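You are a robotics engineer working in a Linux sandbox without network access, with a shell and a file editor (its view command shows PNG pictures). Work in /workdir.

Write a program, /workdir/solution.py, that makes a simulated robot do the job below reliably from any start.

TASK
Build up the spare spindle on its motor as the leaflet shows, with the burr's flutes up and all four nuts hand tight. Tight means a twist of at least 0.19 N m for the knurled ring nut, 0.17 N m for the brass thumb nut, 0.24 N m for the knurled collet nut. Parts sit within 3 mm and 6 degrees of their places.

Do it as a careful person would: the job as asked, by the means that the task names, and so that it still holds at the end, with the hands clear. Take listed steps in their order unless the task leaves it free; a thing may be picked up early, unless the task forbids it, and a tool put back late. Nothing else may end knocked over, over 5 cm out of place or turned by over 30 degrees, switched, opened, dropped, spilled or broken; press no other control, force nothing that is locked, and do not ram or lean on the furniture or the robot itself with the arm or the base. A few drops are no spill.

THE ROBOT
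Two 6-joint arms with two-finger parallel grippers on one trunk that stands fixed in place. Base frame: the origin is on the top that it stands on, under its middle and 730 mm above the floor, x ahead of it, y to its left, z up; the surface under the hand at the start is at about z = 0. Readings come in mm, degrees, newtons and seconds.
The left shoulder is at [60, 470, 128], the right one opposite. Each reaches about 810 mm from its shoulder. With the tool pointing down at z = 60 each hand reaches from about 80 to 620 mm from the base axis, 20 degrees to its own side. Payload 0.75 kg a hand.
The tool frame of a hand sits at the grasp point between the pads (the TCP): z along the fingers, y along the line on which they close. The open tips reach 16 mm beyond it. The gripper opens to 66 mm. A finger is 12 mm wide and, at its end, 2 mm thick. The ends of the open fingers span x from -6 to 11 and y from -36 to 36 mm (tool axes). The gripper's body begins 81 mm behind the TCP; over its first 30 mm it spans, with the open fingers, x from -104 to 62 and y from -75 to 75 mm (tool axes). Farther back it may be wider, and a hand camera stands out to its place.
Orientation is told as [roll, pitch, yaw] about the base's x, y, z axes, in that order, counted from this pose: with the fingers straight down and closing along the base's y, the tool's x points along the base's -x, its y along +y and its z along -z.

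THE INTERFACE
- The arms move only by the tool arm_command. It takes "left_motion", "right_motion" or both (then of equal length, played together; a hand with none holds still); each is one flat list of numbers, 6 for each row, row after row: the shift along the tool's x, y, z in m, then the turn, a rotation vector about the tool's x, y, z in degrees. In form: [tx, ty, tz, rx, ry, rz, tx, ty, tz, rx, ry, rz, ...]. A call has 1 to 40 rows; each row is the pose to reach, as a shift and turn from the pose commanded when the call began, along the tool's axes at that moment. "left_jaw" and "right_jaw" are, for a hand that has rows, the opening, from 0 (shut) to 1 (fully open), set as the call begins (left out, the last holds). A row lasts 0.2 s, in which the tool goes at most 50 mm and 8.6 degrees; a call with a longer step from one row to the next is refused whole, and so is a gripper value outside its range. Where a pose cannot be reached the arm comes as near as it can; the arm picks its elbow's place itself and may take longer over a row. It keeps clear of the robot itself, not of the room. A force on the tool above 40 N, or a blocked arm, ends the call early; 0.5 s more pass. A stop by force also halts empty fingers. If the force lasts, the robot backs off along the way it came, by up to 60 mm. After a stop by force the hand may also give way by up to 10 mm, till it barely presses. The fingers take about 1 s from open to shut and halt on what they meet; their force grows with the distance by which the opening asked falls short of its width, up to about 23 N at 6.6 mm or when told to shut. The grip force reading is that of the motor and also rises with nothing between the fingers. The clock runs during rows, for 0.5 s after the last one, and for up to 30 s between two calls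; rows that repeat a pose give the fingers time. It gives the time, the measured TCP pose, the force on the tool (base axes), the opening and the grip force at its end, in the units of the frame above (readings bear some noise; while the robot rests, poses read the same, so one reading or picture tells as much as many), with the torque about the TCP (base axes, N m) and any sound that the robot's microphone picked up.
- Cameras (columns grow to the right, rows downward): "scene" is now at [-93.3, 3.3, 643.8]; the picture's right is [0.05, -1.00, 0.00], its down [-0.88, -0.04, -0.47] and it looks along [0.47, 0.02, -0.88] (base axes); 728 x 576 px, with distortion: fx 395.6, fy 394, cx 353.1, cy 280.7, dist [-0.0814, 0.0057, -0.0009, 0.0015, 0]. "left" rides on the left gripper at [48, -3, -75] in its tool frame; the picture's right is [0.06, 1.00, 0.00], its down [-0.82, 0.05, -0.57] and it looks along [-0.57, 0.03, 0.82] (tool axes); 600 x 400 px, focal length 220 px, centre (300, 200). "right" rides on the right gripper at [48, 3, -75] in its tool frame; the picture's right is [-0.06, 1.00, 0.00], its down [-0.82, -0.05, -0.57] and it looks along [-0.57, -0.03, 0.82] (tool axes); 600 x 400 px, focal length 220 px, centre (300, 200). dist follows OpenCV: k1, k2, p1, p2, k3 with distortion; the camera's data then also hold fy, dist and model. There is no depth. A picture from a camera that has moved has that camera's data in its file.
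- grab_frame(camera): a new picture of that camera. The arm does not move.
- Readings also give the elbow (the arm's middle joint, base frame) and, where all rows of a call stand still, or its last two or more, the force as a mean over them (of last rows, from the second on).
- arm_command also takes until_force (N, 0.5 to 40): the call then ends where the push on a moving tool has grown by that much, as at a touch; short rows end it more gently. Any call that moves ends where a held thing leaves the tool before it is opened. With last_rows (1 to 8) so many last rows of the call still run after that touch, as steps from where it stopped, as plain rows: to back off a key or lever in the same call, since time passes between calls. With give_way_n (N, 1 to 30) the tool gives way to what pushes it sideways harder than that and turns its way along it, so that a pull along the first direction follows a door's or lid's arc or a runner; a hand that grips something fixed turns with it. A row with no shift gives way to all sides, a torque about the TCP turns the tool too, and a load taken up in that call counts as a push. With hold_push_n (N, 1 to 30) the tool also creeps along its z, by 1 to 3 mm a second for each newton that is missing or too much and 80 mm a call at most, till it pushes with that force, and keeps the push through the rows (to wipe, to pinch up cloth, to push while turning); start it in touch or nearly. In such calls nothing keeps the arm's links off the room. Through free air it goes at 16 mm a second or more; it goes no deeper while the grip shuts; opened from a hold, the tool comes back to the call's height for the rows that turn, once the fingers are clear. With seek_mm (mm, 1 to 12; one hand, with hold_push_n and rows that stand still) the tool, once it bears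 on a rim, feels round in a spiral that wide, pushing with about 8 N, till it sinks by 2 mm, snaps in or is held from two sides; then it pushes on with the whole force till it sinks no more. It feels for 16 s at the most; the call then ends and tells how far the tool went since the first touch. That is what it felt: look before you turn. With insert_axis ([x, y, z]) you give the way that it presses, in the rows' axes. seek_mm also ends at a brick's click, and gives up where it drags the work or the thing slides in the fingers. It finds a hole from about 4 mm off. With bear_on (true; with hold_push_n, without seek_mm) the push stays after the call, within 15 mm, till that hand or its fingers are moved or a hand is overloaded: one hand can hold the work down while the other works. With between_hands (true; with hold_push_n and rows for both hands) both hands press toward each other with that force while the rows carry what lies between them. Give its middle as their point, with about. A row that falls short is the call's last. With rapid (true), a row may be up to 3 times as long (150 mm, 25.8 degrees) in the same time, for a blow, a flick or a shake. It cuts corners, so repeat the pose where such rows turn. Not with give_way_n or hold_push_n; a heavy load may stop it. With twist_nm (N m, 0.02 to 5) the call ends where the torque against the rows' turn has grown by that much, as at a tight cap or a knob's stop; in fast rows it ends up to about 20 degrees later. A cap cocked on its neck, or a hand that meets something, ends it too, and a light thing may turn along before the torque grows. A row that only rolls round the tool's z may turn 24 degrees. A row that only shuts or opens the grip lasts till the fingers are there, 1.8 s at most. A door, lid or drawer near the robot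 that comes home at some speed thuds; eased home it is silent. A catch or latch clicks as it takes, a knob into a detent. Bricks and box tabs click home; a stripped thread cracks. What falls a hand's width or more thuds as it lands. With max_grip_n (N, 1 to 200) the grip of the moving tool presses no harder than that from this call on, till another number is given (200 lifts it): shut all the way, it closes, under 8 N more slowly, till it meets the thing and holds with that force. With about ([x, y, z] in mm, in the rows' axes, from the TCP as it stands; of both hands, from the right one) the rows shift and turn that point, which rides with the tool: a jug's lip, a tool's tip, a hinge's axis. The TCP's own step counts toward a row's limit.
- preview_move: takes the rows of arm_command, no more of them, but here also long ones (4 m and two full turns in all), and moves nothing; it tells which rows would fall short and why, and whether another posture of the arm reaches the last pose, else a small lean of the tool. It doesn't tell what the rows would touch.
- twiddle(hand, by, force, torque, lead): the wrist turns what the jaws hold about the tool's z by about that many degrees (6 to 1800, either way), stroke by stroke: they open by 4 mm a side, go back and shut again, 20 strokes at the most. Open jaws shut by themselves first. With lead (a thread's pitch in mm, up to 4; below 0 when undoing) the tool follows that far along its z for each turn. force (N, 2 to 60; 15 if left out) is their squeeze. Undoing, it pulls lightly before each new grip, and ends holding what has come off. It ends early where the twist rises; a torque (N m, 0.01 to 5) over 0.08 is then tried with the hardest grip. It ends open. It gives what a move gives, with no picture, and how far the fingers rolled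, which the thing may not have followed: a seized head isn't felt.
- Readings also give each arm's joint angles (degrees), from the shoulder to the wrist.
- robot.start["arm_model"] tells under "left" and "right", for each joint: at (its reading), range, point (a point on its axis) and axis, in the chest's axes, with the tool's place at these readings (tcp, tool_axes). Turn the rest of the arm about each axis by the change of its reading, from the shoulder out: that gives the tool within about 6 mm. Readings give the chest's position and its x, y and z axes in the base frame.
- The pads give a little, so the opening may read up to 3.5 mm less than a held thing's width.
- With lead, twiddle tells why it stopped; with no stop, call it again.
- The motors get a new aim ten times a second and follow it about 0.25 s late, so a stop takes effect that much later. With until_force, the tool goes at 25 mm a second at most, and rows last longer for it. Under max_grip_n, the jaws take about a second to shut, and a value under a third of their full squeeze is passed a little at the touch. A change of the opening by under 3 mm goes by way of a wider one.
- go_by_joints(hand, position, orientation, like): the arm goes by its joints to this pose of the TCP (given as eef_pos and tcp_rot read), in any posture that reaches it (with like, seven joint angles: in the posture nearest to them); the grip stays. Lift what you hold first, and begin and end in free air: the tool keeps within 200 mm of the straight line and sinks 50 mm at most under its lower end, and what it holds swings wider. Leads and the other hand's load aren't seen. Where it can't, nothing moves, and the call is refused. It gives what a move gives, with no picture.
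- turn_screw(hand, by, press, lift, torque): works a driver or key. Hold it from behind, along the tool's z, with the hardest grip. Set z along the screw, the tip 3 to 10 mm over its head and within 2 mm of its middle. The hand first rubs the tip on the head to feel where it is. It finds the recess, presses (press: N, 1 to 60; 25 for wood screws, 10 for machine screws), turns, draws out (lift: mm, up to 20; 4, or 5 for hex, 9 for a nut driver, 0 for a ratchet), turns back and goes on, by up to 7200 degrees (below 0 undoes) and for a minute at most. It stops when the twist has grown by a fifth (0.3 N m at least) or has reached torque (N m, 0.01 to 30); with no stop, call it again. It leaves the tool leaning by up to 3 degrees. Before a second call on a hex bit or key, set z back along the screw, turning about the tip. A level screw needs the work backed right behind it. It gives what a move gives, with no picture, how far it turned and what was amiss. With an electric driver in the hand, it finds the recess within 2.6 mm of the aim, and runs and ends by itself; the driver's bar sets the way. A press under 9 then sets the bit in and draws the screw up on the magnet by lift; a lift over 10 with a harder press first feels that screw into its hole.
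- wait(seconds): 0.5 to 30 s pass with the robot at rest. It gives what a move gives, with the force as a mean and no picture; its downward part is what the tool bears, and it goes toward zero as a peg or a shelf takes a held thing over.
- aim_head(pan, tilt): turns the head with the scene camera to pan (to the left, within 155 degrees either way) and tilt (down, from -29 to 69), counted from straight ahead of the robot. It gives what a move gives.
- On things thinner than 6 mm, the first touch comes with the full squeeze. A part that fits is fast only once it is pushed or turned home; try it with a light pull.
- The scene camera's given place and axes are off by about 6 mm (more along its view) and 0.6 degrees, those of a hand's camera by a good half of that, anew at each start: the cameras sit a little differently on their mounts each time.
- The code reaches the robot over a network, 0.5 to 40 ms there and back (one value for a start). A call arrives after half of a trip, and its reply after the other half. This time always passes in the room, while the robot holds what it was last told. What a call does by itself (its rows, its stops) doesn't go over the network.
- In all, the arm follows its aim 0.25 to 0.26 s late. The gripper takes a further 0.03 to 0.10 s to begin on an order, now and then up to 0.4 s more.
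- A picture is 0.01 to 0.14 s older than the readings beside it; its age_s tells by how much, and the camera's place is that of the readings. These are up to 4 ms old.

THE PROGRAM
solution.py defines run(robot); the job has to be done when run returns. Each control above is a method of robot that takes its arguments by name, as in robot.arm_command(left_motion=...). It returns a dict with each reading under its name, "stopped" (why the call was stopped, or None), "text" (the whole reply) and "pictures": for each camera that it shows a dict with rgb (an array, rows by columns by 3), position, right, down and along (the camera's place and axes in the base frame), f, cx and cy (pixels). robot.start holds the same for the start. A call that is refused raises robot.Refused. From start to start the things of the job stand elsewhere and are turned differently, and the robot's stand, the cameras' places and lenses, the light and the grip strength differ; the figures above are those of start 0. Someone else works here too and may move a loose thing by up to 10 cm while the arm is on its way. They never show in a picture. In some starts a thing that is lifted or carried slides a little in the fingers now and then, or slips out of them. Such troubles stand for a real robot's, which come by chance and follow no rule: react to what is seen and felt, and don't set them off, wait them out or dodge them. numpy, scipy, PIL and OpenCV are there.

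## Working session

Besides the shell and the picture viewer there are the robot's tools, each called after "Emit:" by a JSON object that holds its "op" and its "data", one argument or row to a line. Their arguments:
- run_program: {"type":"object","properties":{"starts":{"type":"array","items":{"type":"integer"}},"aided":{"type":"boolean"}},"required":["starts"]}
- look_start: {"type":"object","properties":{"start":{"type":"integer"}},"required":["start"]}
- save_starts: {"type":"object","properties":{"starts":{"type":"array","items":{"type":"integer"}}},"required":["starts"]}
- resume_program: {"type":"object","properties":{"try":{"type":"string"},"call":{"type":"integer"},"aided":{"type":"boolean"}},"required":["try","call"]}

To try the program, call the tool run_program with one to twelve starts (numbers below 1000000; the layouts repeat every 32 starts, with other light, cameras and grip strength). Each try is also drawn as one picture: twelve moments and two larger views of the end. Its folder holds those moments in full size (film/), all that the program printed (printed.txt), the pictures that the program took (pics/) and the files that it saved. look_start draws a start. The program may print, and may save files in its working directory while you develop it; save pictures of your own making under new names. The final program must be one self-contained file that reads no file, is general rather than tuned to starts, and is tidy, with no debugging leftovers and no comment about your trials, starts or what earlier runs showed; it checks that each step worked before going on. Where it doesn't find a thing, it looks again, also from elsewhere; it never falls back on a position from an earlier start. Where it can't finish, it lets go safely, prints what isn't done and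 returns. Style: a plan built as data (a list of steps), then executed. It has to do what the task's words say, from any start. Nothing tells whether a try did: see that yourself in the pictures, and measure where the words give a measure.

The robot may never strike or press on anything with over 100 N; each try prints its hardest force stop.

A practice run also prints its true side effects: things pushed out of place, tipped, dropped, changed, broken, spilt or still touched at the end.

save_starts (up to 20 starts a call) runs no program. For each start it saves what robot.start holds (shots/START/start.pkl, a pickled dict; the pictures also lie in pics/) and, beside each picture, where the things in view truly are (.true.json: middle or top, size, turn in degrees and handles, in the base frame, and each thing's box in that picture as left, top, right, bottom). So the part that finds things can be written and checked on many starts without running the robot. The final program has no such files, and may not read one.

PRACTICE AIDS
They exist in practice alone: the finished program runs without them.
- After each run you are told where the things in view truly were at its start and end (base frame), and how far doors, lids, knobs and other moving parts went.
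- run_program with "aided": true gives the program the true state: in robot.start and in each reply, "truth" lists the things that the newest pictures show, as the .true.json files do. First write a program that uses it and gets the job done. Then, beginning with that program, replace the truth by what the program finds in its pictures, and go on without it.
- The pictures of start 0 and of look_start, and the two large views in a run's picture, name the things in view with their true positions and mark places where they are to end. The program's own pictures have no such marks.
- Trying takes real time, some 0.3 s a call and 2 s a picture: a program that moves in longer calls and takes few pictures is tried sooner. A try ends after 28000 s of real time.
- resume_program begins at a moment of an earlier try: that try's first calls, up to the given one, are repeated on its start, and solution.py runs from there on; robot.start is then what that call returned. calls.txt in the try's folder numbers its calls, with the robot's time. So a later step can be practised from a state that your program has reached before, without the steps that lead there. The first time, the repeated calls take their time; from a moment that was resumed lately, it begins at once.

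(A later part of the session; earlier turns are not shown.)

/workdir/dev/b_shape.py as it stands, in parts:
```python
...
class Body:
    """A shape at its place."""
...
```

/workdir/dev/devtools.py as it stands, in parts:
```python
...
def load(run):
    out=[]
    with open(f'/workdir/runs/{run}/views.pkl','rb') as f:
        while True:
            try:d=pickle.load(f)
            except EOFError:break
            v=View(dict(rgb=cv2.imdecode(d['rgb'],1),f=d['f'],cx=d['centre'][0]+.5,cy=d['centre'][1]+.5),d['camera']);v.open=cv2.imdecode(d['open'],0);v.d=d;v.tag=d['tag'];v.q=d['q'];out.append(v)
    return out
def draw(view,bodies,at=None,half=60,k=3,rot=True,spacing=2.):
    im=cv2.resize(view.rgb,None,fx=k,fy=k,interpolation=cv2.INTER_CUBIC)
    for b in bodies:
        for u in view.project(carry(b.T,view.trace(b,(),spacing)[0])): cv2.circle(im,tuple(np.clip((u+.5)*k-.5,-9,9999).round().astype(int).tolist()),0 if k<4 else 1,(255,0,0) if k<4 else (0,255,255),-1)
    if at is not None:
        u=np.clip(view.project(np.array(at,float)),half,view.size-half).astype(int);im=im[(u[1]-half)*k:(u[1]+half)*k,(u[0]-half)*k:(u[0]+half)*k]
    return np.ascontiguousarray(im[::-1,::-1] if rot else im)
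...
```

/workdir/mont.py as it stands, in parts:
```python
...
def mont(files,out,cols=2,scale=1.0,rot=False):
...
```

```bash
cd /workdir/dev; cat e_parts.py f_plan.py g_find.py h_bench.py devtools.py truth.py
```

```text
from d_arm import *

# ---------------------------------------------------------------- the kit

MAT, FLANGE, SHAFT_STEP, SHAFT_TOP, STUD_TOP = 12.0, 94.1, 164.5, 216.5, 190.5
STUDS, DOWEL_HOLES = ((0, 49), (0, -49)), ((28, 28), (-28, -28))
BURR_HOLE = (95, -290)

BOARD = Solid(0, MAT, 1, (128, 338), (15.2, 0), rims=(False, True))
RACK = Solid(MAT, 24.2, 3, (17.2, 97), (95, -209.7), rims=(False, True), holes_below=(),
             holes=((95, -130, 4.1), (95, -180, 4.1), (95, -235, 7.5)))
PLATE = Solid(MAT, 20.2, 2, (56.9, 66.8), rims=(False, True))
RIG = Shape(
    BOARD, RACK, PLATE,
    Solid(MAT, 12.3, 0.2, (7, 75), (-103.8, 0), rims=(False, True)),
    Solid(20, 78.5, 5, (30, 35), rims=(False, False)),
    Solid(78.5, FLANGE, 5.5, (32.5, 54.5), holes=tuple((*at, 4.7) for at in DOWEL_HOLES), holes_below=()),
    Solid(FLANGE, SHAFT_STEP, 12.3),
    Solid(SHAFT_STEP, SHAFT_TOP, 10.7, holes=((0, 0, 8.5),), holes_below=(), rims=(False, True)),
    *(Solid(FLANGE, STUD_TOP, 2.7, at=at) for at in STUDS))


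def ring(height, outer, inner, **more):
    return Solid(0, height, outer, holes=((0, 0, inner),), bevel=0.8, **more)


@dataclass(eq=False)
class Kind:
    """A sort of part. Its frame is at the middle of its foot, with z along its axis."""
    name: str
    count: int
    colour: str
    shape: Shape
    either_way: bool = False      # it is the same upside down
    round: bool = True            # else it is the same after half a turn


DOWEL = Kind("steel dowel", 2, "steel", Shape(Solid(0, 30, 4)), either_way=True)
SHIELD = Kind("end shield", 1, "black", Shape(
    Solid(0, 10.2, 5, (33, 54.8), holes=tuple((*at, 4.3) for at in STUDS) + tuple((*at, 5) for at in DOWEL_HOLES),
          holes_below=()),
    Solid(10.2, 22, 23, holes=((0, 0, 13.5),), holes_below=())), round=False)
BEARING = Kind("ball bearing", 2, "red", Shape(ring(12, 23.3, 12.8, lines=((12, 15.8), (12, 19.9), (0, 15.8), (0, 19.9)))),
               either_way=True)
SPACER = Kind("brass spacer", 1, "brass", Shape(ring(16, 17, 13)), either_way=True)
RING_NUT = Kind("knurled ring nut", 1, "blue", Shape(ring(11, 19.7, 12.8)), either_way=True)
HOUSING = Kind("nose housing", 1, "steel", Shape(
    Solid(0, 76, 29, holes=((0, 0, 11.8),), holes_below=((0, 0, 24.4),), bevel=0.5),
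    *(Solid(66.3, 76, 2, (9, 15), (0, side * 43), holes=((0, side * 49, 4.9),), holes_below=((0, side * 49, 3.8),))
      for side in (1, -1))), round=False)
THUMB_NUT = Kind("brass thumb nut", 2, "brass", Shape(
    Solid(0, 4, 7, holes_below=((0, 0, 3.5),), rims=(True, True)), Solid(4, 15, 11, holes=((0, 0, 3.5),), holes_below=())))
DUST_RING = Kind("dust ring", 1, "orange", Shape(ring(10, 19, 11.5)), either_way=True)
COLLET = Kind("spring collet", 1, "steel", Shape(
    Solid(0, 19, 6, r_top=8.5, holes_below=((0, 0, 3.5),), rims=(True, False)),
    Solid(19, 27, 8.5, holes=((0, 0, 3.5),), holes_below=(), rims=(False, True))))
BURR = Kind("gold trimming burr", 1, "purple", Shape(Solid(0, 36, 3), Solid(36, 41, 4.5), Solid(41, 62, 3.8, rims=(False, False))))
COLLET_NUT = Kind("knurled collet nut", 1, "black", Shape(
    Solid(0, 20, 16, holes_below=((0, 0, 11),)), Solid(20, 24, 15, holes=((0, 0, 5.5),), holes_below=(), rims=(False, True))))
KINDS = (SHIELD, HOUSING, BEARING, RING_NUT, DUST_RING, BURR, SPACER, THUMB_NUT, COLLET_NUT, COLLET, DOWEL)


class Part(Body):
    """A part of the kit, where it is thought to be."""

    def __init__(self, kind, T, score=0.0, share=0.0):
        super().__init__(kind.shape, T)
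        self.kind, self.score, self.share = kind, score, share
        self.fitted = False

    @property
    def tilt(self):
        tilt = angle(self.T[:3, 2], UP)
        return min(tilt, 180 - tilt) if self.kind.either_way else tilt


def ground(xy):
    """The height of what a loose part would rest on."""
    heights = np.zeros(len(xy))
    for solid in (BOARD, RACK, PLATE):
        heights[(np.abs(xy - solid.at) < np.add(solid.core, solid.r)).all(1)] = solid.z1
    return heights


def rested(shape, R, xy):
    """The pose of a shape turned by R and let down with its middle over xy."""
    T = pose(R, np.r_[xy, 0] - R @ shape.middle)
    points = carry(T, shape.skin(4)[0])
    return shift(z=(ground(points[:, :2]) - points[:, 2]).max()) @ T


def fixtures(stand):
    """What the arms must keep off besides the kit: table, walls, leaflet and the robot's own feet."""
    room = Shape(Solid(-40, 0, 1, (900, 1200)), Solid(0, 1200, 1, (900, 50), (0, 640)), Solid(0, 1200, 1, (50, 1200), (430, 0)))
    leaflet = Shape(Solid(0, 130, 1, (130, 275), (300, -290)), Solid(130, 275, 1, (115, 275), (320, -290)))
    mast = Shape(Solid(0, 25, 58, at=(8, 0)), Solid(0, 700, 32))
    feet = Shape(*(Solid(0, 15, 112, at=tuple(SHOULDERS[hand][:2])) for hand in HANDS))
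    return [Body(room, np.eye(4)), Body(leaflet, np.eye(4)), Body(mast, stand), Body(feet, stand)]
from e_parts import *

# ---------------------------------------------------------------- moving among things


class Trouble(Exception):
    """A move or a step did not come out as it should."""


def facing(azimuth, lean, at=(0, 0, 0)):
    """A tool pose whose camera looks along the azimuth, its fingers leaning that way from straight down."""
    return pose(rz(azimuth) @ ry(-lean) @ DOWN, at)


def room_for(points, bodies, radii=0.0, within=30.0):
    """How near the points (or balls) come to the bodies."""
    within += np.max(radii)
    middle = points.mean(0)
    reach = norm(points - middle, axis=1).max() + within
    near = [body for body in bodies if norm(body.middle - middle) < reach + body.shape.radius]
    return min([(body.distance(points, within) - radii).min() for body in near] + [within - np.max(radii)])


def arm_balls(arm, q):
    """Middles and radii of balls that cover the upper arm and the forearm."""
    frames = link_poses(arm.root, q, arm.errors)
    shoulder, elbow, wrist = (frames[k][:3, 3] for k in (8, 10, 13))
    corner = shoulder + UPPER_ARM * frames[8][:3, 2]
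    balls = np.r_[np.linspace(shoulder, corner, 6)[2:], np.linspace(elbow, wrist, 8)]
    return balls, np.r_[[30] * 4, 38, [32] * 5, 42, 45]


def clearance(arm, q, bodies, load=None, within=30.0):
    """The room round an arm in a posture; `load` are points of what it holds, in the tool's frame."""
    points = gripper_skin(arm.gap)[::2]
    points = carry(arm.tool_at(q), points if load is None else np.r_[points, load])
    balls, radii = arm_balls(arm, q)
    return min(room_for(points, bodies, 0.0, within), room_for(balls, bodies, radii, within) + 15)


def postures(stations, spacing=36.0):
    """Postures from station to station, about `spacing` mm of the hand's way apart."""
    path = []
    for a, b in itertools.pairwise(stations):
        A, B = (link_poses(np.eye(4), q)[-1] for q in (a, b))
        way = max(norm(A[:3, 3] - B[:3, 3]), 5.0 * np.abs(b - a).max(), 5.0 * norm(between(A, B)[3:]))
        count = max(1, math.ceil(way / spacing))
        path += [a + (b - a) * (k + 1) / count for k in range(count)]
    return path


def raised(arm, q, height):
    """The posture with the tool lifted to a height, drawn in and tipped forward as far as that needs."""
    T = arm.tool_at(q)
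    if T[2, 3] >= height:
        return q
    inward = -level(heading(T[:3, 3] - arm.root[:3, 3]))
    for back, tip in sorted(itertools.product((0, 30, 70, 120, 180), (0, 15, 30, 50)), key=lambda v: v[0] + 3 * v[1]):
        R = turn(np.cross(UP, inward) * tip) @ T[:3, :3]
        up = arm.joints(pose(R, np.r_[T[:2, 3], height] + back * inward), 1)
        if joint_room(up) > 0 and np.abs(up - q).max() < 110:
            return up
    return q


def route(arm, goal, bodies, load=None, margin=22.0):
    """A path of postures to the goal that keeps off the bodies."""
    start = arm.q
    ends = [(arm.tool_at(q)[:3, 3], clearance(arm, q, bodies, load, margin)) for q in (start, goal)]
    ways = [[start, goal]]
    for height in (130, 190, 250, 310, 370, 430):
        up, down = raised(arm, start, height), raised(arm, goal, height)
        ways += [[start, up, goal], [start, down, goal], [start, up, down, goal]]
        rest = raised(arm, np.array([(start[0] + goal[0]) / 2, -20, 110, 0, 90, (start[5] + goal[5]) / 2]), height)
        ways.append([start, up, rest, down, goal])
    unique = {np.round(np.unique(way, axis=0), 1).tobytes(): way for way in ways}
    paths = [postures([q for k, q in enumerate(way) if k == 0 or q is not way[k - 1]]) for way in unique.values()]
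    best, least = None, np.inf
    for path in sorted(paths, key=len):
        lack = 0.0
        for a, b in itertools.pairwise([start] + path):
            for q in ((a + b) / 2, b):
                at = arm.tool_at(q)[:3, 3]
                need = min([margin] + [room - 1.0 + 0.25 * norm(at - end) for end, room in ends])
                lack = max(lack, (need - clearance(arm, q, bodies, load, margin)) / max(need, 1.0))
            if lack >= least:
                break
        if lack < least:
            best, least = path, lack
        if least <= 0:
            break
    if least > 0.6:
        raise Trouble(f"no free way for the {arm.hand} arm")
    return best


def viewpoint(arm, target, bodies, azimuth, lean, distance, margin=30.0, load=None):
    """A posture, near the wish, from which the hand's camera has the target in plain view."""
    ray = np.array([-0.33, 0.0, 0.944])
    options = itertools.product((0, 20, -20, 40, -40, 70, -70, 100, -100), (0, 12, -12, 25, 40, 55), (0, 35, 80, 130))
    for swerve, tip, back in sorted(options, key=lambda v: abs(v[0]) + 1.5 * abs(v[1]) + 0.6 * v[2]):
        T = facing(azimuth + swerve, lean + tip, target) @ pose(p=-arm.lens[:3, 3] - ray * (distance + back))
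        q = arm.joints(T, 1)
        if joint_room(q) > 3 and clearance(arm, q, bodies, load, margin) >= margin - 0.01:
            eye = carry(T, arm.lens[:3, 3])
            if not any(body.hides(np.array([target + 22 * unit(eye - target)]), eye)[0] for body in bodies):
                return arm.joints(T)
    return None
from f_plan import *

# ---------------------------------------------------------------- finding things


def head_view(robot):
    picture = robot.grab_frame(camera="scene")["pictures"]["scene"]
    return View(picture, camera_of(picture))


def find_motor(view):
    """The motor's pose in the base frame, from a head picture placed in that frame; None if it isn't seen."""
    r, g, b = np.moveaxis(view.soft, 2, 0)
    blue = cv2.morphologyEx(((b > 1.35 * r + 4) & (b > 1.12 * g)).astype(np.uint8), cv2.MORPH_CLOSE, np.ones((9, 9)))
    _, _, stats, middles = cv2.connectedComponentsWithStats(blue)
    best = None
    for k in 1 + np.argsort(-stats[1:, cv2.CC_STAT_AREA])[:3]:
        body = Body(RIG, shift(*view.on_level(middles[k], 20)[:2]) @ shift(25))
        for size, swing_ in ((60, 12), (12, 3), (4, 1)):
            steps = np.array([(x, y, 0, 0, 0, a) for x in np.linspace(-size, size, 21)
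                              for y in np.linspace(-size, size, 21) for a in np.linspace(-swing_, swing_, 9)])
            body.T = nudged(body.T, steps[edge_scores(body, [view], steps, spacing=6)[0].argmax()])
        found = fit(body, [view], spread_of(8, 8, 8, 0.7, 0.7, 2), reaches=(5, 4, 3, 2, 1.5))
        if best is None or found.share * found.count > best.share * best.count:
            best = found
    return best.T if best and best.share > 0.3 else None


def downhill(xy, radius):
    """The way down if there is a step in the ground within the radius, else None."""
    ways = np.array([level(a)[:2] for a in range(0, 360, 15)])
    heights = ground(xy + ways * radius)
    return heading((heights.mean() - heights) @ ways) if np.ptp(heights) else None


def tipped(azimuth, tilt):
    return turn(level(azimuth + 90) * tilt)


def stances(kind, xy):
    """The ways a part may rest here, each as (rotation, whether it rests flat)."""
    slope = downhill(xy, kind.shape.radius + 5)
    ends = (0,) if kind.either_way or kind in (SHIELD, BURR) else (0, 180)
    spins = [rz(a) for a in ((0,) if kind.round else range(0, 180, 10))]
    found = [(ry(end) @ spin, True) for end in ends for spin in spins]
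    azimuths = np.arange(0, 180 if kind.either_way else 360, 15)
    if kind is HOUSING:
        found += [(tipped(a, 90) @ rz(a + roll), False) for a in azimuths for roll in (-17, 0, 17)]
    elif kind is not SHIELD:
        found += [(tipped(a, 90), kind not in (COLLET, THUMB_NUT, BURR)) for a in azimuths]
    if slope is not None:
        tilts = {SHIELD: (8,), HOUSING: (15,)}.get(kind, (15, 30, 48, 68))
        found += [(tipped(slope + swerve, tilt) @ ry(end) @ spin, False) for tilt in tilts for end in ends
                  for spin in spins for swerve in ((0, -30, 30) if kind.round else (0,))]
    return found


def resting_spread(part, flat, shift_=4.0, turn_=10.0):
    """How far a part may be from where it is thought to rest; one that rests flat keeps its height and tilt."""
    spread = spread_of(shift_, shift_, 0.25, 0.4, 0.4, turn_) if flat else spread_of(*[shift_] * 3, *[turn_] * 3)
    return spread_about(spread, inv(part.T) @ pose(p=part.middle))


def evidence(part, views, covers, steps=np.zeros((1, 6))):
    """How much the pictures speak for a part, at each of some nudges."""
    scores, count = edge_scores(part, views, steps, covers, 3.0)
    return scores - 0.2 * count


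def locate(kind, views, xy, radius, covers, tries=3):
    """The likeliest pose of a part of this kind near xy."""
    span = np.arange(-radius, radius + 0.1, max(1.5, radius / 8))
    grid = np.array([(x, y, z) for x in span for y in span for z in (0, -4, 4)])
    rough = []
    for R, flat in stances(kind, xy):
        part = Part(kind, rested(kind.shape, R, xy))
        ways = grid[::3] if flat else grid
        if flat:
            ways = np.c_[ways[:, :2], ground(xy + ways[:, :2]) - carry(part.T, kind.shape.skin(4)[0])[:, 2].min()]
        scores = evidence(part, views, covers, np.c_[ways @ R, np.zeros_like(ways)])
        rough.append((scores.max(), shift(*ways[scores.argmax()]) @ part.T, flat))
    rough.sort(key=lambda entry: -entry[0])
    best = None
    for _, T, flat in rough[:tries] + [entry for entry in rough[tries:] if entry[2]][:1]:
        part = Part(kind, T)
        found = fit(part, views, resting_spread(part, flat), covers, (3, 3, 2, 2, 1.5))
        part.T, part.share, part.flat = found.T, found.share, flat
        part.score = evidence(part, views, covers)[0] * (1.08 if flat else 1.0)
        if best is None or part.score > best.score:
            best = part
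    return best
from g_find import *

# ---------------------------------------------------------------- the bench

RESTS = {"left": np.array([-12.0, -35.0, 112.0, 0.0, 100.0, 0.0]), "right": np.array([12.0, -35.0, 112.0, 0.0, 100.0, 0.0])}

# Views that cover the bench: (point looked at, azimuth, lean, distance).
SURVEY = {
    "left": (((0, 130, MAT), -65, -5, 330), ((-130, 200, 0), -100, -10, 260), ((40, 350, 0), -25, -10, 270),
             ((180, 220, 0), -35, 0, 250), ((150, 20, MAT), -75, 10, 250)),
    "right": (((0, -130, MAT), 65, -5, 330), ((-130, -190, 0), 100, -10, 250), ((10, -340, 0), 30, -10, 250),
              ((120, -230, MAT), 60, -10, 240), ((130, -60, MAT), 75, 10, 250))}


class Bench:
    """The robot, and what it knows of the things before it. Poses are told in the motor's frame."""

    def __init__(self, robot):
        self.robot = robot
        self.rig, self.parts, self.views = Body(RIG, np.eye(4)), [], []
        self.stand = self.find_stand()
        self.fixtures = fixtures(self.stand)
        self.arms = {hand: Arm(robot, hand, self.stand) for hand in HANDS}

    def find_stand(self):
        for pan, tilt in ((3, 55), (3, 65), (20, 50), (-15, 50)):
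            self.robot.aim_head(pan=pan, tilt=tilt)
            motor = find_motor(head_view(self.robot))
            if motor is not None:
                return inv(pose(rz(heading(motor[:3, 0])), (*motor[:2, 3], 0)))
        raise Trouble("the motor is not in sight")

    def bodies(self, *but):
        return [self.rig] + self.fixtures + [part for part in self.parts if part not in but]

    def go(self, arm, goal, jaw=None):
        for other in self.arms.values():
            if other is not arm and np.abs(other.q - RESTS[other.hand]).max() > 8:
                other.follow(route(other, RESTS[other.hand], self.bodies()))
        stopped = arm.follow(route(arm, goal, self.bodies(), margin=22 if len(arm.sights) > 1 else 50), jaw)
        if stopped:
            raise Trouble(stopped)

    def look(self, arm):
        view = arm.snap()
        arm.sight(view, self.rig)
        return view

    def survey(self, hand):
        arm = self.arms[hand]
        for target, azimuth, lean, distance in SURVEY[hand]:
            unknown = Body(Shape(Solid(0, 75, 1, (400, 500))), np.eye(4))
            goal = viewpoint(arm, np.array(target, float), self.bodies(), azimuth, lean, distance, 30 if arm.sights else 70)
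            if goal is not None:
                self.go(arm, goal)
                self.views.append(self.look(arm))
import sys,pickle,time,json
from h_bench import *
np.set_printoptions(suppress=True,linewidth=200,precision=2)
LOG=open('log.txt','a');T0=time.time()
def log(*a): print(f'[{time.time()-T0:5.0f}]',*a,file=LOG,flush=True)
N=[0]
def keep(view,tag,**k):
    N[0]+=1;d=dict(rgb=cv2.imencode('.png',view.rgb)[1],open=cv2.imencode('.png',view.open)[1],f=view.f,centre=view.centre,camera=view.camera,q=getattr(view,'q',None),tag=tag,**k)
    with open('views.pkl','ab') as f: pickle.dump(d,f)
def load(run):
    out=[]
    with open(f'/workdir/runs/{run}/views.pkl','rb') as f:
        while True:
            try:d=pickle.load(f)
            except EOFError:break
            v=View(dict(rgb=cv2.imdecode(d['rgb'],1),f=d['f'],cx=d['centre'][0]+.5,cy=d['centre'][1]+.5),d['camera']);v.open=cv2.imdecode(d['open'],0);v.d=d;v.tag=d['tag'];v.q=d['q'];out.append(v)
    return out
def draw(view,bodies,at=None,half=60,k=3,rot=True,spacing=2.):
    im=cv2.resize(view.rgb,None,fx=k,fy=k,interpolation=cv2.INTER_CUBIC)
    for b in bodies:
        for u in view.project(carry(b.T,view.trace(b,(),spacing)[0])): cv2.circle(im,tuple(np.clip((u+.5)*k-.5,-9,9999).round().astype(int).tolist()),0 if k<4 else 1,(255,0,0) if k<4 else (0,255,255),-1)
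    if at is not None:
        u=np.clip(view.project(np.array(at,float)),half,view.size-half).astype(int);im=im[(u[1]-half)*k:(u[1]+half)*k,(u[0]-half)*k:(u[0]+half)*k]
    return np.ascontiguousarray(im[::-1,::-1] if rot else im)
sys.path.insert(0,'/workdir');from mont import mont
class Rec:
    """Logs every call of the robot to calls.jsonl and keeps the newest truth."""
    def __init__(s,robot):
        s.robot=robot;s.start=robot.start;s.Refused=robot.Refused;s.f=open('calls.jsonl','a');s.truth={};s.n=0;s.take(robot.start)
    def take(s,r):
        T=r.get('truth') or []
        for t in T:
            for k in [k for k,u in s.truth.items() if u['name']==t['name'] and (norm(np.subtract(u['centre'],t['centre']))<4 or not any(w in t['name'] for w in('dowel','bearing','thumb')))]: del s.truth[k]
        for t in T: s.truth[t['name'],tuple(t['centre'])]=t
        if T: s.last=T
    def __getattr__(s,name):
        def call(**k):
            r=getattr(s.robot,name)(**k);s.n+=1;s.take(r)
            extra=[l for l in r.get('text','').split('\n') if not l.startswith(('left_','right_','time:','chest','head pan'))]
            d={a:b for a,b in r.items() if a not in('text','pictures','truth')};d.update(call=name,n=s.n,args={a:(b if not a.endswith('motion') else np.round(b,5).tolist()) for a,b in k.items()},extra=extra)
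            s.f.write(json.dumps(d,default=lambda x:np.asarray(x).tolist())+'\n');s.f.flush()
            if name not in('grab_frame','aim_head') and (r.get('stopped') or extra): log('  #',s.n,name,(' | '.join(extra) or r['stopped'])[:330])
            return r
        return call
import json,numpy as np
def things(s):
    seen={}
    for c in ['scene','left','right']:
        for t in json.load(open(f'/workdir/shots/{s%32}/pics/000_{c}.true.json'))['things']: seen[(t['name'],tuple(t['centre']))]=t
    L=list(seen.values());m=[t for t in L if t['name']=='spindle motor'][0]['centre']
    for t in L: t['p']=np.array(t['centre'])-(m[0],m[1],0)
    return [t for t in L if t['name'] not in('spindle motor','spindle kit board')],m
```

```bash
cd /workdir; ls start0/pics pics runs runs/008_start36; cat runs/008_start36/log.txt; cat mont.py; cat dev/shapefit.py; cat shots/4/pics/000_scene.true.json | head -c 2500
```

```text
pics:

runs:
002_start1
004_start18
005_start18
005_start50
006_start13
006_start20
006_start23
006_start9
007_start8
008_start32
008_start34
008_start36
008_start41
009_start34
009_start40
009_start42

runs/008_start36:
calls.txt
film
film.png
left.pkl
log.txt
pics
printed.txt
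right.pkl
solution.py
truth.pkl
views.pkl

start0/pics:
000_left.json
000_left.png
000_right.json
000_right.png
000_scene.json
000_scene.png
[    7] stand [-288.41  -31.18    0.  ]
[   20] left survey True 0.9 [ 2.18  1.31 -0.27  0.67 -0.57  0.97] drift [-0.01 -0.01  0.   -0.    0.   -0.  ] t 10.3 0.2
[   23] left survey True 0.93 [ 1.54  0.98 -0.14  0.07  0.11 -0.05] drift [-0.16 -0.26  0.07 -0.02  0.01  0.02] t 12.2 0.0
[   27] left survey True 0.56 [-1.6  -0.13  0.19  0.   -0.01  0.13] drift [ 0.19 -0.05 -0.11  0.03  0.01 -0.11] t 15.1 0.0
[   30] left survey True 0.83 [-0.72  0.33 -0.45  0.   -0.01  0.  ] drift [ 0.18 -0.14  0.28  0.   -0.03 -0.02] t 16.8 0.1
[   34] left survey True 0.91 [ 0.63 -1.07  1.63 -0.13 -0.02  0.07] drift [ 0.03  0.29 -0.28  0.07 -0.02 -0.03] t 18.7 0.1
[   34] left [ 4.83 -2.95 -3.35 -0.23 -0.13 -0.39 -0.11 -0.67  0.41  0.19  0.39  0.06 -0.88 -1.86  0.02 -0.14  0.24  1.36  0.06  0.57  0.78  0.1  -0.64 -0.34  0.04  0.04  0.04]
[   40] right survey True 0.86 [ 8.89 -2.05  0.58 -2.04 -1.35 -0.67] drift [-0.02  0.02 -0.    0.    0.    0.  ] t 24.3 0.2
[   42] right survey True 0.81 [ 0.19  1.79  0.59 -0.22  0.09  0.23] drift [ 0.02 -0.09  0.02  0.02 -0.01 -0.03] t 26.1 0.0
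[   46] right survey True 0.8 [ 2.48 -1.57 -0.28  0.05 -0.17 -0.19] drift [-0.47 -0.13  0.22 -0.01  0.09  0.09] t 28.9 0.0
[   49] right survey True 0.72 [ 0.89 -0.72  0.06  0.4   0.09 -0.41] drift [-0.31 -0.02 -0.34 -0.08  0.01  0.07] t 30.8 0.1
[   52] right survey True 0.82 [-1.41 -1.5  -0.07 -0.08  0.27 -0.18] drift [ 0.29  0.38 -0.22  0.05 -0.15  0.07] t 32.8 0.1
[   52] right [-11.1    4.72  -1.11  -0.18   0.51  -0.35  -0.6   -1.04  -0.59  -0.15  -2.69  -0.11  -0.45  -1.04   0.1    0.58  -1.33  -1.09  -0.14   0.02  -0.38   0.3   -0.18  -0.12  -0.5    0.14   0.02]
[   59] right steel dowel True 0.78 [ 0.76 -0.58 -0.19  0.11  0.19  0.01] drift [-0.04  0.09 -0.14 -0.02 -0.06  0.02] t 37.2 0.1
[   67] right steel dowel True 0.83 [ 1.75  1.2  -3.54  1.66 -0.12  0.13] drift [-0.25 -0.22 -0.06 -0.11  0.04  0.03] t 44.3 0.2
[   78] right dust ring True 0.65 [ 0.53  0.84 -0.27 -0.11 -0.05 -0.02] drift [-0.11 -0.22  0.18  0.07  0.02  0.02] t 53.4 0.1
[   83] right dust ring True 0.43 [-0.07  0.32 -0.03 -0.04 -0.01 -0.08] drift [ 0.06 -0.16  0.04  0.   -0.    0.07] t 58.8 0.0
[   89] right spring collet True 0.35 [0.86 0.7  2.28 0.13 0.19 0.09] drift [-0.32 -0.28 -0.92 -0.09 -0.09 -0.03] t 64.2 0.1
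[   95] right spring collet True 0.82 [-0.33  0.14  0.74 -0.2   0.15 -0.14] drift [ 0.21  0.01 -0.2   0.1  -0.07  0.07] t 69.1 0.1
[  102] right gold trimming burr True 0.84 [-0.47 -0.02 -1.08 -0.08 -0.03 -0.07] drift [ 0.29 -0.14  0.61  0.02  0.01  0.05] t 75.4 0.1
[  109] right gold trimming burr True 0.66 [-1.05  0.79 -0.4  -0.24 -0.13 -0.03] drift [ 0.47 -0.55  0.39  0.14  0.08  0.06] t 80.6 0.1
[  116] right brass thumb nut True 0.87 [ 0.05  0.17 -0.76 -0.01 -0.11 -0.16] drift [ 0.07 -0.12  0.46 -0.01  0.04  0.1 ] t 87.4 0.1
[  123] right brass thumb nut True 0.46 [-0.14  0.11  0.13 -0.11 -0.07  0.12] drift [ 0.09 -0.07 -0.1   0.08  0.04 -0.07] t 92.9 0.0
[  127] right knurled collet nut True 0.77 [-0.73  0.22  0.4   0.08  0.01  0.01] drift [ 0.28 -0.1  -0.12 -0.04 -0.02 -0.  ] t 97.7 0.1
[  133] right knurled collet nut True 0.9 [-0.16  0.47 -0.02 -0.24  0.29 -0.1 ] drift [ 0.12 -0.09  0.13  0.17 -0.19  0.07] t 102.9 0.1
[  141] left end shield False 0.51 [0. 0. 0. 0. 0. 0.] drift [0. 0. 0. 0. 0. 0.] t 110.9 0.0
[  145] left end shield True 0.78 [ 0.94 -0.36 -1.95  0.4  -0.34  0.17] drift [ 0.01  0.04 -0.03 -0.   -0.   -0.02] t 115.3 0.1
[  157] left ball bearing True 0.92 [ 0.46  0.28 -1.5   0.11  0.3  -0.2 ] drift [-0.05 -0.22  0.26 -0.07 -0.08  0.08] t 123.2 0.1
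[  161] left ball bearing True 0.83 [-0.18 -0.85  1.62 -0.09 -0.64  0.11] drift [-0.15  0.2  -0.24  0.05  0.14 -0.07] t 126.6 0.0
[  167] left brass spacer True 0.56 [ 0.26 -0.09 -0.32 -0.29  0.   -0.12] drift [-0.    0.28 -0.36  0.24 -0.    0.08] t 130.4 0.1
[  175] left brass spacer True 0.51 [-0.92 -0.24  0.6   0.15  0.03  0.06] drift [ 0.2  -0.02 -0.18 -0.08 -0.03 -0.06] t 136.7 0.0
[  181] left nose housing False 0.67 [0. 0. 0. 0. 0. 0.] drift [0. 0. 0. 0. 0. 0.] t 142.4 0.0
[  186] left nose housing False 0.72 [0. 0. 0. 0. 0. 0.] drift [0. 0. 0. 0. 0. 0.] t 147.1 0.0
[  198] left knurled ring nut True 0.85 [-0.68 -0.3   0.24  0.04  0.02  0.1 ] drift [ 0.37  0.1  -0.03 -0.04 -0.02 -0.07] t 155.7 0.0
[  204] left knurled ring nut True 0.48 [ 2.03 -0.74 -0.88 -0.02  0.01  0.2 ] drift [-0.89  0.48  0.45  0.04  0.01 -0.09] t 161.6 0.0
[  208] arrive [-1.2  -1.37 -0.91  0.69 -0.45  0.2 ] [-0.04 -0.08  0.01  0.36 -0.16 -0.14] [0.2  0.5  0.45 0.35 0.4  0.3 ]
[  210]  down 20 [ 0.52  0.04  1.63  0.02 -0.24 -0.09] [-0.11 -0.11 -0.38  0.54  0.48 -0.28] [0.2  0.5  0.45 0.35 0.4  0.3 ]
[  211]  down 10 [-0.11  0.27 -0.93 -0.07 -0.24 -0.08] [-0.17  0.15 -0.47  0.54  0.57 -0.28] [0.2  0.5  0.45 0.35 0.4  0.3 ]
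[  211]  down 4 [ 0.13 -2.68  1.06  0.44  0.14 -0.08] [ 0.12 -0.03 -0.5   0.84  0.54 -0.28] [0.2  0.5  0.45 0.19 0.4  0.3 ]
[  212]  down 0 [-1.53  2.64 -1.49 -0.27 -0.24 -0.47] [-0.12  0.01 -0.31  0.72  0.54 -0.28] [0.07 0.48 0.34 0.12 0.4  0.3 ]
[  213]  down 0 [ 0.21  0.2   0.11 -0.08 -0.14  0.59] [-0.13  0.07 -0.4   0.7   0.76 -0.66] [0.08 0.51 0.29 0.14 0.4  0.09]
[  213]  step (1, 0, 0) [ 2.71 -0.73 -0.16  0.12  0.45 -0.18] [-0.12  0.28 -0.56  0.68  0.47 -0.5 ] [0.08 0.51 0.37 0.14 0.25 0.05]
[  214]  step (1, 0, 0) [-0.76  0.41 -0.36  0.12  0.25 -0.18] [-0.12  0.05 -0.17  0.68  0.18 -0.48] [0.08 0.51 0.37 0.14 0.4  0.06]
[  215]  step (1, 0, 0) [-0.07  0.47 -1.06 -0.06 -0.25 -0.08] [-0.19  0.23 -0.22  0.71  0.23 -0.48] [0.12 0.41 0.34 0.15 0.4  0.06]
[  215]  step (0, -1, 0) [-0.35 -0.01  0.26 -0.13 -0.04  0.4 ] [-0.07  0.2  -0.22  0.5   0.23 -0.57] [0.12 0.4  0.34 0.15 0.4  0.11]
[  216]  step (0, -1, 0) [ 0.35 -1.    0.17  0.14  0.15 -0.08] [ 0.01  0.18 -0.22  0.56  0.14 -0.57] [0.16 0.41 0.34 0.12 0.35 0.11]
[  217]  step (0, -1, 0) [-1.19  1.42 -1.17 -0.14 -0.34  0.01] [-0.22  0.33 -0.22  0.56  0.2  -0.57] [0.16 0.41 0.34 0.12 0.32 0.11]
[  217]  step (-2, 1, 1) [ 0.25 -0.95  1.44  0.01  0.25 -0.18] [-0.05  0.04 -0.22  0.56  0.24 -0.04] [0.07 0.41 0.34 0.12 0.34 0.11]
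[  219]  step (-2, 1, 1) [ 1.82 -0.38 -0.33  0.17  0.35  0.4 ] [-0.11  0.17 -0.22  0.64  0.24 -0.55] [0.05 0.41 0.34 0.07 0.34 0.05]
[  219]  step (-2, 1, 1) [ 0.53  0.07 -0.59  0.16 -0.15  0.02] [-0.25  0.31 -0.31  0.86  0.24 -0.85] [0.12 0.49 0.39 0.2  0.34 0.21]
[  220] reset [ 2.3   0.65  3.55 -0.33  0.86  0.  ] 0.6999999999999886 time: 178.0
left_eef_pos: [288.3, 281.2, 82.3]
left_tcp_rot: [-0.1, -14.6, -49.1]
left_wrist_force: [-1.4, 1.7, 0.5]
left_wrist_torque: [0.02, 0.08, 0.02]
left_finger_gap: 65.9
left_finger_force: 0.0
left_joint angles: [37.6, -12.7, 0.0, 134.5, 4.3, 44.0, -14.3]
left_elbow: [54.8, 475.5, 434.4]
righ
[  221] arrive [ 0.34  1.85  4.77 -0.9   1.32 -0.03] [-0.06 -0.99  0.08 -0.08 -0.26 -0.12] [0.12 0.49 0.39 0.2  0.34 0.21]
[  222]  down 20 [ 1.68 -0.39  0.03  0.24 -0.1  -0.19] [-0.12 -0.64 -0.34  0.22 -0.06 -0.17] [0.12 0.49 0.39 0.2  0.34 0.21]
[  222]  down 10 [ 0.86  0.01 -0.21 -0.17 -0.19  0.49] [-0.01 -0.36 -0.62  0.02  0.11 -0.17] [0.06 0.49 0.39 0.09 0.34 0.21]
[  223]  down 4 [ 0.47 -0.39 -0.44  0.05  0.3  -0.19] [ 0.01 -0.41 -0.46  0.09 -0.3  -0.06] [0.07 0.49 0.39 0.05 0.34 0.16]
[  224]  down 0 [-1.05  0.39 -0.02 -0.05 -0.2  -0.18] [-0.04 -0.44 -0.39  0.01 -0.13  0.06] [0.07 0.5  0.39 0.05 0.34 0.22]
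[  224]  down 0 [ 0.07 -0.99 -0.84 -0.02 -0.09  0.3 ] [ 0.21 -0.28 -0.38 -0.07 -0.18  0.1 ] [0.05 0.5  0.39 0.09 0.31 0.22]
[  225]  step (1, 0, 0) [-0.33  0.22  1.63 -0.07  0.01  0.1 ] [ 0.2  -0.46 -0.42 -0.16  0.03  0.05] [0.05 0.41 0.42 0.09 0.19 0.22]
[  226]  step (1, 0, 0) [-1.05 -0.34 -0.33  0.1  -0.2   0.01] [ 0.2  -0.47 -0.32 -0.05  0.11  0.05] [0.05 0.41 0.42 0.09 0.23 0.22]
[  226]  step (1, 0, 0) [ 0.95  1.13 -0.27 -0.27  0.31  0.1 ] [ 0.2  -0.47 -0.29 -0.29 -0.28  0.05] [0.05 0.41 0.43 0.05 0.23 0.22]
[  228]  step (0, -1, 0) [ 0.    0.65 -0.31 -0.1   0.01  0.01] [ 0.15 -0.44 -0.28 -0.35 -0.34  0.05] [0.07 0.43 0.42 0.08 0.26 0.22]
[  228]  step (0, -1, 0) [-0.74 -0.05  0.72  0.08  0.   -0.09] [ 0.08 -0.66 -0.22 -0.23 -0.2   0.05] [0.07 0.43 0.45 0.08 0.26 0.22]
[  229]  step (0, -1, 0) [1.25 0.19 0.39 0.06 0.11 0.2 ] [ 0.   -0.6  -0.43 -0.16 -0.19  0.05] [0.07 0.39 0.45 0.12 0.27 0.22]
[  230]  step (-2, 1, 1) [ 0.   -0.42 -0.2   0.12 -0.1  -0.28] [ 0.01 -0.51 -0.43 -0.03 -0.1   0.19] [0.07 0.39 0.45 0.12 0.27 0.15]
[  230]  step (-2, 1, 1) [-0.52 -0.33 -1.4   0.05  0.    0.2 ] [ 0.01 -0.45 -0.29  0.04 -0.42  0.05] [0.07 0.43 0.37 0.12 0.27 0.07]
[  231]  step (-2, 1, 1) [-0.55  0.58  0.98  0.05 -0.3   0.2 ] [-0.14 -0.49 -0.41  0.11 -0.08 -0.22] [0.05 0.43 0.31 0.12 0.08 0.22]
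[  231] reset [-0.5   0.57  1.18  0.15 -0.3   0.2 ] 0.700000000000017 time: 190.3
left_eef_pos: [228.8, 229.0, 115.6]
left_tcp_rot: [-0.8, -15.7, -49.3]
left_wrist_force: [0.4, -0.6, 2.0]
left_wrist_torque: [0.17, 0.06, 0.02]
left_finger_gap: 65.9
left_finger_force: 0.0
left_joint angles: [55.7, -17.4, 0.0, 131.9, -1.3, 49.9, 6.9]
left_elbow: [42.7, 497.6, 432.9]
righ
[  233] arrive [-0.42 -0.61  1.7  -0.19  0.25 -0.06] [ 0.1  -0.81 -0.27 -0.19 -0.12  0.17] [0.05 0.43 0.31 0.12 0.08 0.22]
[  233]  down 20 [ 0.99  0.11 -0.65 -0.16  0.05  0.05] [ 0.15 -0.61 -0.37 -0.39 -0.17  0.26] [0.05 0.43 0.25 0.12 0.11 0.22]
[  234]  down 10 [-0.27  0.09  0.27  0.42 -0.06 -0.03] [-0.09 -0.68 -0.34  0.16 -0.14 -0.19] [0.05 0.43 0.25 0.12 0.11 0.22]
[  235]  down 4 [-0.34  0.76  0.06  0.12  0.15 -0.04] [-0.21 -0.85 -0.1   0.27 -0.38 -0.33] [0.11 0.43 0.25 0.18 0.11 0.29]
[  236]  down 0 [ 1.23 -0.13  2.41 -0.35  0.36  0.06] [ 0.02 -0.97 -0.32 -0.23 -0.27  0.06] [0.11 0.49 0.25 0.18 0.11 0.29]
[  236]  down 0 [-0.21 -0.31  0.13  0.12  0.05 -0.04] [ 0.01 -1.05 -0.26 -0.14 -0.32  0.04] [0.11 0.49 0.22 0.14 0.08 0.28]
[  238]  step (1, 0, 0) [-0.21  0.29 -0.9   0.12 -0.25 -0.03] [-0.11 -0.94 -0.34 -0.01 -0.32  0.04] [0.11 0.55 0.22 0.21 0.08 0.28]
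[  239]  step (1, 0, 0) [-0.51  0.34 -0.93 -0.26 -0.24  0.06] [-0.06 -0.79 -0.37 -0.3  -0.17  0.14] [0.08 0.55 0.22 0.21 0.08 0.22]
[  239]  step (1, 0, 0) [-0.78 -1.27 -0.02  0.32 -0.25 -0.03] [-0.05 -0.77 -0.4  -0.05  0.05  0.06] [0.09 0.55 0.22 0.07 0.08 0.18]
[  240]  step (0, -1, 0) [ 0.7   0.22  1.11  0.02  0.35 -0.04] [-0.07 -0.96 -0.35 -0.05 -0.16  0.06] [0.1  0.55 0.22 0.07 0.08 0.17]
[  241]  step (0, -1, 0) [ 0.46  0.27 -0.06  0.02  0.15 -0.04] [-0.12 -0.96 -0.33 -0.05 -0.27  0.06] [0.1  0.56 0.23 0.07 0.14 0.17]
[  242]  step (0, -1, 0) [ 0.42 -0.24 -0.87  0.02  0.05 -0.04] [-0.1  -0.96 -0.32 -0.05 -0.44  0.06] [0.1  0.56 0.23 0.07 0.14 0.17]
[  242]  step (-2, 1, 1) [-0.93 -0.05 -0.7  -0.09 -0.35 -0.03] [-0.05 -0.85 -0.34 -0.05 -0.18  0.06] [0.1  0.56 0.23 0.07 0.14 0.17]
[  243]  step (-2, 1, 1) [-0.28 -0.22  0.15 -0.09 -0.25 -0.03] [-0.   -0.79 -0.46 -0.11  0.04  0.06] [0.13 0.59 0.29 0.1  0.26 0.17]
[  244]  step (-2, 1, 1) [ 0.94  0.11  1.26  0.2   0.25 -0.13] [-0.13 -0.9  -0.56  0.12 -0.01  0.06] [0.13 0.59 0.29 0.1  0.26 0.17]
[  245] reset [ 1.21  0.09  1.19  0.2   0.25 -0.13] 0.700000000000017 time: 202.8
left_eef_pos: [348.1, 179.7, 165.4]
left_tcp_rot: [-0.8, -15.2, -49.0]
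left_wrist_force: [-3.4, 2.5, -1.4]
left_wrist_torque: [-0.09, -0.18, -0.01]
left_finger_gap: 65.9
left_finger_force: 0.0
left_joint angles: [44.2, 1.0, 0.0, 102.2, 2.3, 61.8, -5.8]
left_elbow: [105.2, 425.8, 427.7]
r
import sys
from PIL import Image
def mont(files,out,cols=2,scale=1.0,rot=False):
    ims=[Image.open(f).convert('RGB') if isinstance(f,str) else Image.fromarray(f) for f in files]
    if rot: ims=[i.rotate(180) for i in ims]
    ims=[i.resize((int(i.width*scale),int(i.height*scale)),Image.LANCZOS) for i in ims]
    w=max(i.width for i in ims);h=max(i.height for i in ims)
    rows=(len(ims)+cols-1)//cols
    M=Image.new('RGB',(w*cols,h*rows))
    for k,i in enumerate(ims): M.paste(i,((k%cols)*w,(k//cols)*h))
    M.save(out)
if __name__=='__main__':
    mont(sys.argv[4:],'/tmp/m.png',int(sys.argv[1]),float(sys.argv[2]),sys.argv[3]=='1')
import os,sys;sys.path.insert(0,'/workdir/dev');os.chdir('/tmp')
from devtools import *
from g_find import *
rig=Body(RIG,np.eye(4))
def instances(kind,runs):
    out=[]
    for run in runs:
        V=VS[run];tr,m,stand=pickle.load(open(f'/workdir/runs/{run}/truth.pkl','rb'))
        for t in tr.values():
            if t['name']!=kind.name:continue
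            p=np.array(t['centre'])-m;vs=[v for v in V if v.tag==kind.name and norm(v.project(p)-(300,140))<30]
            if len(vs)<2:continue
            vs+=sorted([v for v in V if v.tag not in(kind.name,'scene') and v.shows(p[None]+(0,0,15),[rig])[0] and norm(v.eye-p)<260],key=lambda v:norm(v.eye-p))[:2]
            part=locate(kind,vs,p[:2],4.5,[rig]);print('  ',run[-2:],t['tilt'],round(part.tilt),part.flat,(part.middle-p).round(1),round(part.share,2),round(part.score),len(vs))
            if part.share>.35:out.append((part,vs))
    return out
def refine(kind,I):
    rows=[];G={}
    for i,(part,vs) in enumerate(I):
        for v in vs:
            P,Tn=v.trace(part,[rig],1.5)
            if not len(P):continue
            uv,n,mv=v.linearise(part.T,P,Tn);way,w=v.nearest_edges(uv,n,2.5);J=(mv*n[:,:,None]).sum(1)
            for p,t,j,a,b in zip(P,Tn,J,way,w):
                out=np.cross(t,UP) if abs(t[2])<.5 else np.r_[unit(p[:2]),0];lab=None
                for k,s in enumerate(kind.shape.solids):
                    if not s.z0-1e-6<=p[2]<=s.z1+1e-6:continue
                    for x,y,r in s.holes+s.holes_below+tuple((0,0,r) for z,r in s.lines):
                        if abs(norm(p[:2]-(x,y))-r)<.01:lab=(k,'hole',abs(x),abs(y),r,round(p[2],1))
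                    rr=s.r+(s.r_top-s.r)*(p[2]-s.z0)/(s.z1-s.z0)
                    if lab is None and abs(norm(np.maximum(abs(p[:2]-s.at)-s.core,0))-rr)<.01:lab=(k if not any(s.at) else 1,'rim' if abs(t[2])<.5 else 'flank',*(np.round(abs(out[:2])).tolist() if any(s.core) else ()),s.r,round(p[2],1) if abs(t[2])<.5 else int(2*(p[2]-s.z0)/(s.z1-s.z0)))
                    if lab:break
                rows.append((i,G.setdefault(lab,len(G)),j,j[:3]@out,j[2],a,b))
    K=6*len(I)+2*len(G);A=np.zeros((len(rows),K));y=np.array([r[5] for r in rows]);w0=np.array([r[6] for r in rows])
    for k,(i,g,j,dr,dz,_,_) in enumerate(rows):A[k,6*i:6*i+6]=j;A[k,6*len(I)+2*g:6*len(I)+2*g+2]=dr,dz
    Pr=np.eye(K)/1.5**2
    for i,(part,_) in enumerate(I):Pr[6*i:6*i+6,6*i:6*i+6]=np.linalg.inv(resting_spread(part,part.flat))*(30 if part.flat else 1)
    x=np.zeros(K)
    for sc in(3,2,1.5,1,1,.7,.7):w=w0/(1+((y-A@x)/sc)**2)**2;x=np.linalg.solve(A.T@(A*w[:,None])+Pr,A.T@(w*y))
    for lab,g in sorted(G.items(),key=str):
        m=np.array([r[1]==g for r in rows])
        if m.sum()>15:print('     ',tuple(float(a) if not isinstance(a,str) else a for a in lab or()),'dr,dz',x[6*len(I)+2*g:][:2].round(2),m.sum(),round(np.mean((w0*(abs(y-A@x)<.7))[m]),2))
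RUNS=('008_start41','008_start36','008_start32','008_start34');VS={r:load(r) for r in RUNS}
out=[]
for kind in KINDS:
    if len(sys.argv)>1 and not any(a in kind.name for a in sys.argv[1:]):continue
    print(kind.name);I=instances(kind,RUNS);refine(kind,I)
    for part,vs in I[:2]:out+=[draw(v,[part],part.middle,36 if kind.shape.radius<35 and kind is not BURR else 72,4 if kind.shape.radius<35 and kind is not BURR else 2) for v in vs[:2]]
    for V in VS.values():
        for v in V:v.__dict__.pop('grain',None)
mont(out,'/tmp/m.png',4 if len(out)<17 else 6)
{"time_s": 0.0, "things": [{"name": "steel dowel", "centre": [426.0, -49.0, 27.0], "size": [8.0, 8.0, 30.0], "yaw": 51.0, "tilt": 0, "foot_top_z": [12.0, 42.0], "box": [414, 186, 420, 197]}, {"name": "steel dowel", "centre": [357.0, -206.0, 27.0], "size": [8.0, 8.0, 30.0], "yaw": 19.0, "tilt": 0, "foot_top_z": [12.0, 42.0], "box": [491, 224, 501, 236]}, {"name": "end shield", "centre": [481.0, 171.0, 18.0], "size": [120.0, 76.0, 22.0], "yaw": 136.0, "tilt": 6, "foot_top_z": [0.0, 36.0], "box": [282, 143, 347, 187]}, {"name": "ball bearing", "centre": [431.0, 53.0, 18.0], "size": [47.0, 47.0, 12.0], "yaw": -174.0, "tilt": 0, "foot_top_z": [12.0, 24.0], "box": [355, 176, 367, 197]}, {"name": "ball bearing", "centre": [220.0, 402.0, 6.0], "size": [47.0, 47.0, 12.0], "yaw": -146.0, "tilt": 0, "foot_top_z": [0.0, 12.0], "box": [156, 243, 183, 268]}, {"name": "brass spacer", "centre": [252.0, 277.0, 20.0], "size": [34.0, 34.0, 16.0], "yaw": -55.0, "tilt": 0, "foot_top_z": [12.0, 28.0], "box": [225, 236, 245, 255]}, {"name": "nose housing", "centre": [478.0, 397.0, 29.0], "size": [120.0, 58.0, 76.0], "yaw": -51.0, "tilt": 90, "foot_top_z": [-17.0, 75.0], "box": [176, 126, 232, 171]}, {"name": "dust ring", "centre": [380.0,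 -320.0, 13.0], "size": [38.0, 38.0, 10.0], "yaw": 37.0, "tilt": 26, "foot_top_z": [-3.0, 29.0], "box": [542, 223, 559, 242]}, {"name": "spring collet", "centre": [268.0, -65.0, 26.0], "size": [17.0, 17.0, 27.0], "yaw": 76.0, "tilt": 0, "foot_top_z": [12.0, 39.0], "box": [415, 253, 426, 267]}, {"name": "gold trimming burr", "centre": [385.0, -260.0, 43.0], "size": [9.0, 9.0, 62.0], "yaw": -90.0, "tilt": 0, "foot_top_z": [12.0, 74.0], "box": [521, 206, 536, 225]}, {"name": "knurled ring nut", "centre": [236.0, 188.0, 18.0], "size": [40.0, 40.0, 11.0], "yaw": -36.0, "tilt": 0, "foot_top_z": [12.0, 23.0], "box": [268, 249, 291, 271]}, {"name": "brass thumb nut", "centre": [326.0, -166.0, 20.0], "size": [22.0, 22.0, 15.0], "yaw": 20.0, "tilt": 0, "foot_top_z": [12.0, 27.0], "box": [468, 236, 481, 249]}, {"name": "brass thumb nut", "centre": [314.0, -305.0, 20.0], "size": [22.0, 22.0, 15.0], "yaw": 9.0, "tilt": 0, "foot_top_z": [12.0, 27.0], "box": [541, 252, 555, 265]}, {"name": "knurled collet nut", "centre": [148.0, -218.0, 12.0], "size": [32.0, 32.0, 24.0], "yaw": -144.0, "tilt": 0, "foot_top_z": [0.0, 24.0], "box": [491, 327, 514, 348]}, {"name": "spindle motor", "centre": [290.0, 30.0, 114.0], "size": [140.0, 120.0, 204.0], "yaw": -90.0, "tilt"
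```

View /workdir/start0/pics/000_scene.png

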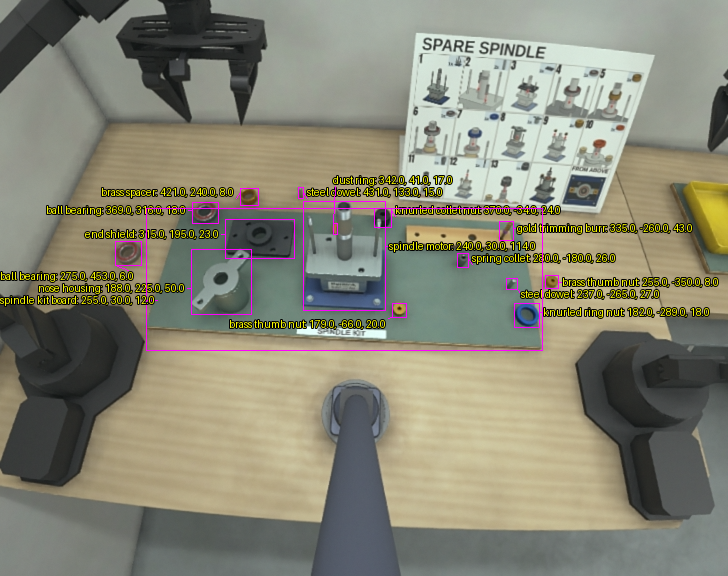

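```bash
cd /tmp; export OPENBLAS_NUM_THREADS=1; cat > /tmp/t1.py <<'E'
import sys;sys.path.insert(0,'/workdir/dev')
from devtools import *
V=load('008_start36');rig=Body(RIG,np.eye(4))
print([v.tag for v in V])
ims=[draw(V[i],[rig],k=2,spacing=4) for i in (3,)]+[draw(v,[rig],k=2,spacing=4) for v in V if v.tag=='brass spacer'][:1]
mont(ims,'/tmp/m.png',1)
E
python t1.py
```

```text
['scene', 'survey', 'survey', 'survey', 'survey', 'survey', 'survey', 'survey', 'survey', 'survey', 'survey', 'steel dowel', 'steel dowel', 'dust ring', 'dust ring', 'spring collet', 'spring collet', 'gold trimming burr', 'gold trimming burr', 'brass thumb nut', 'brass thumb nut', 'knurled collet nut', 'knurled collet nut', 'end shield', 'end shield', 'ball bearing', 'ball bearing', 'brass spacer', 'brass spacer', 'nose housing', 'nose housing', 'knurled ring nut', 'knurled ring nut']
```

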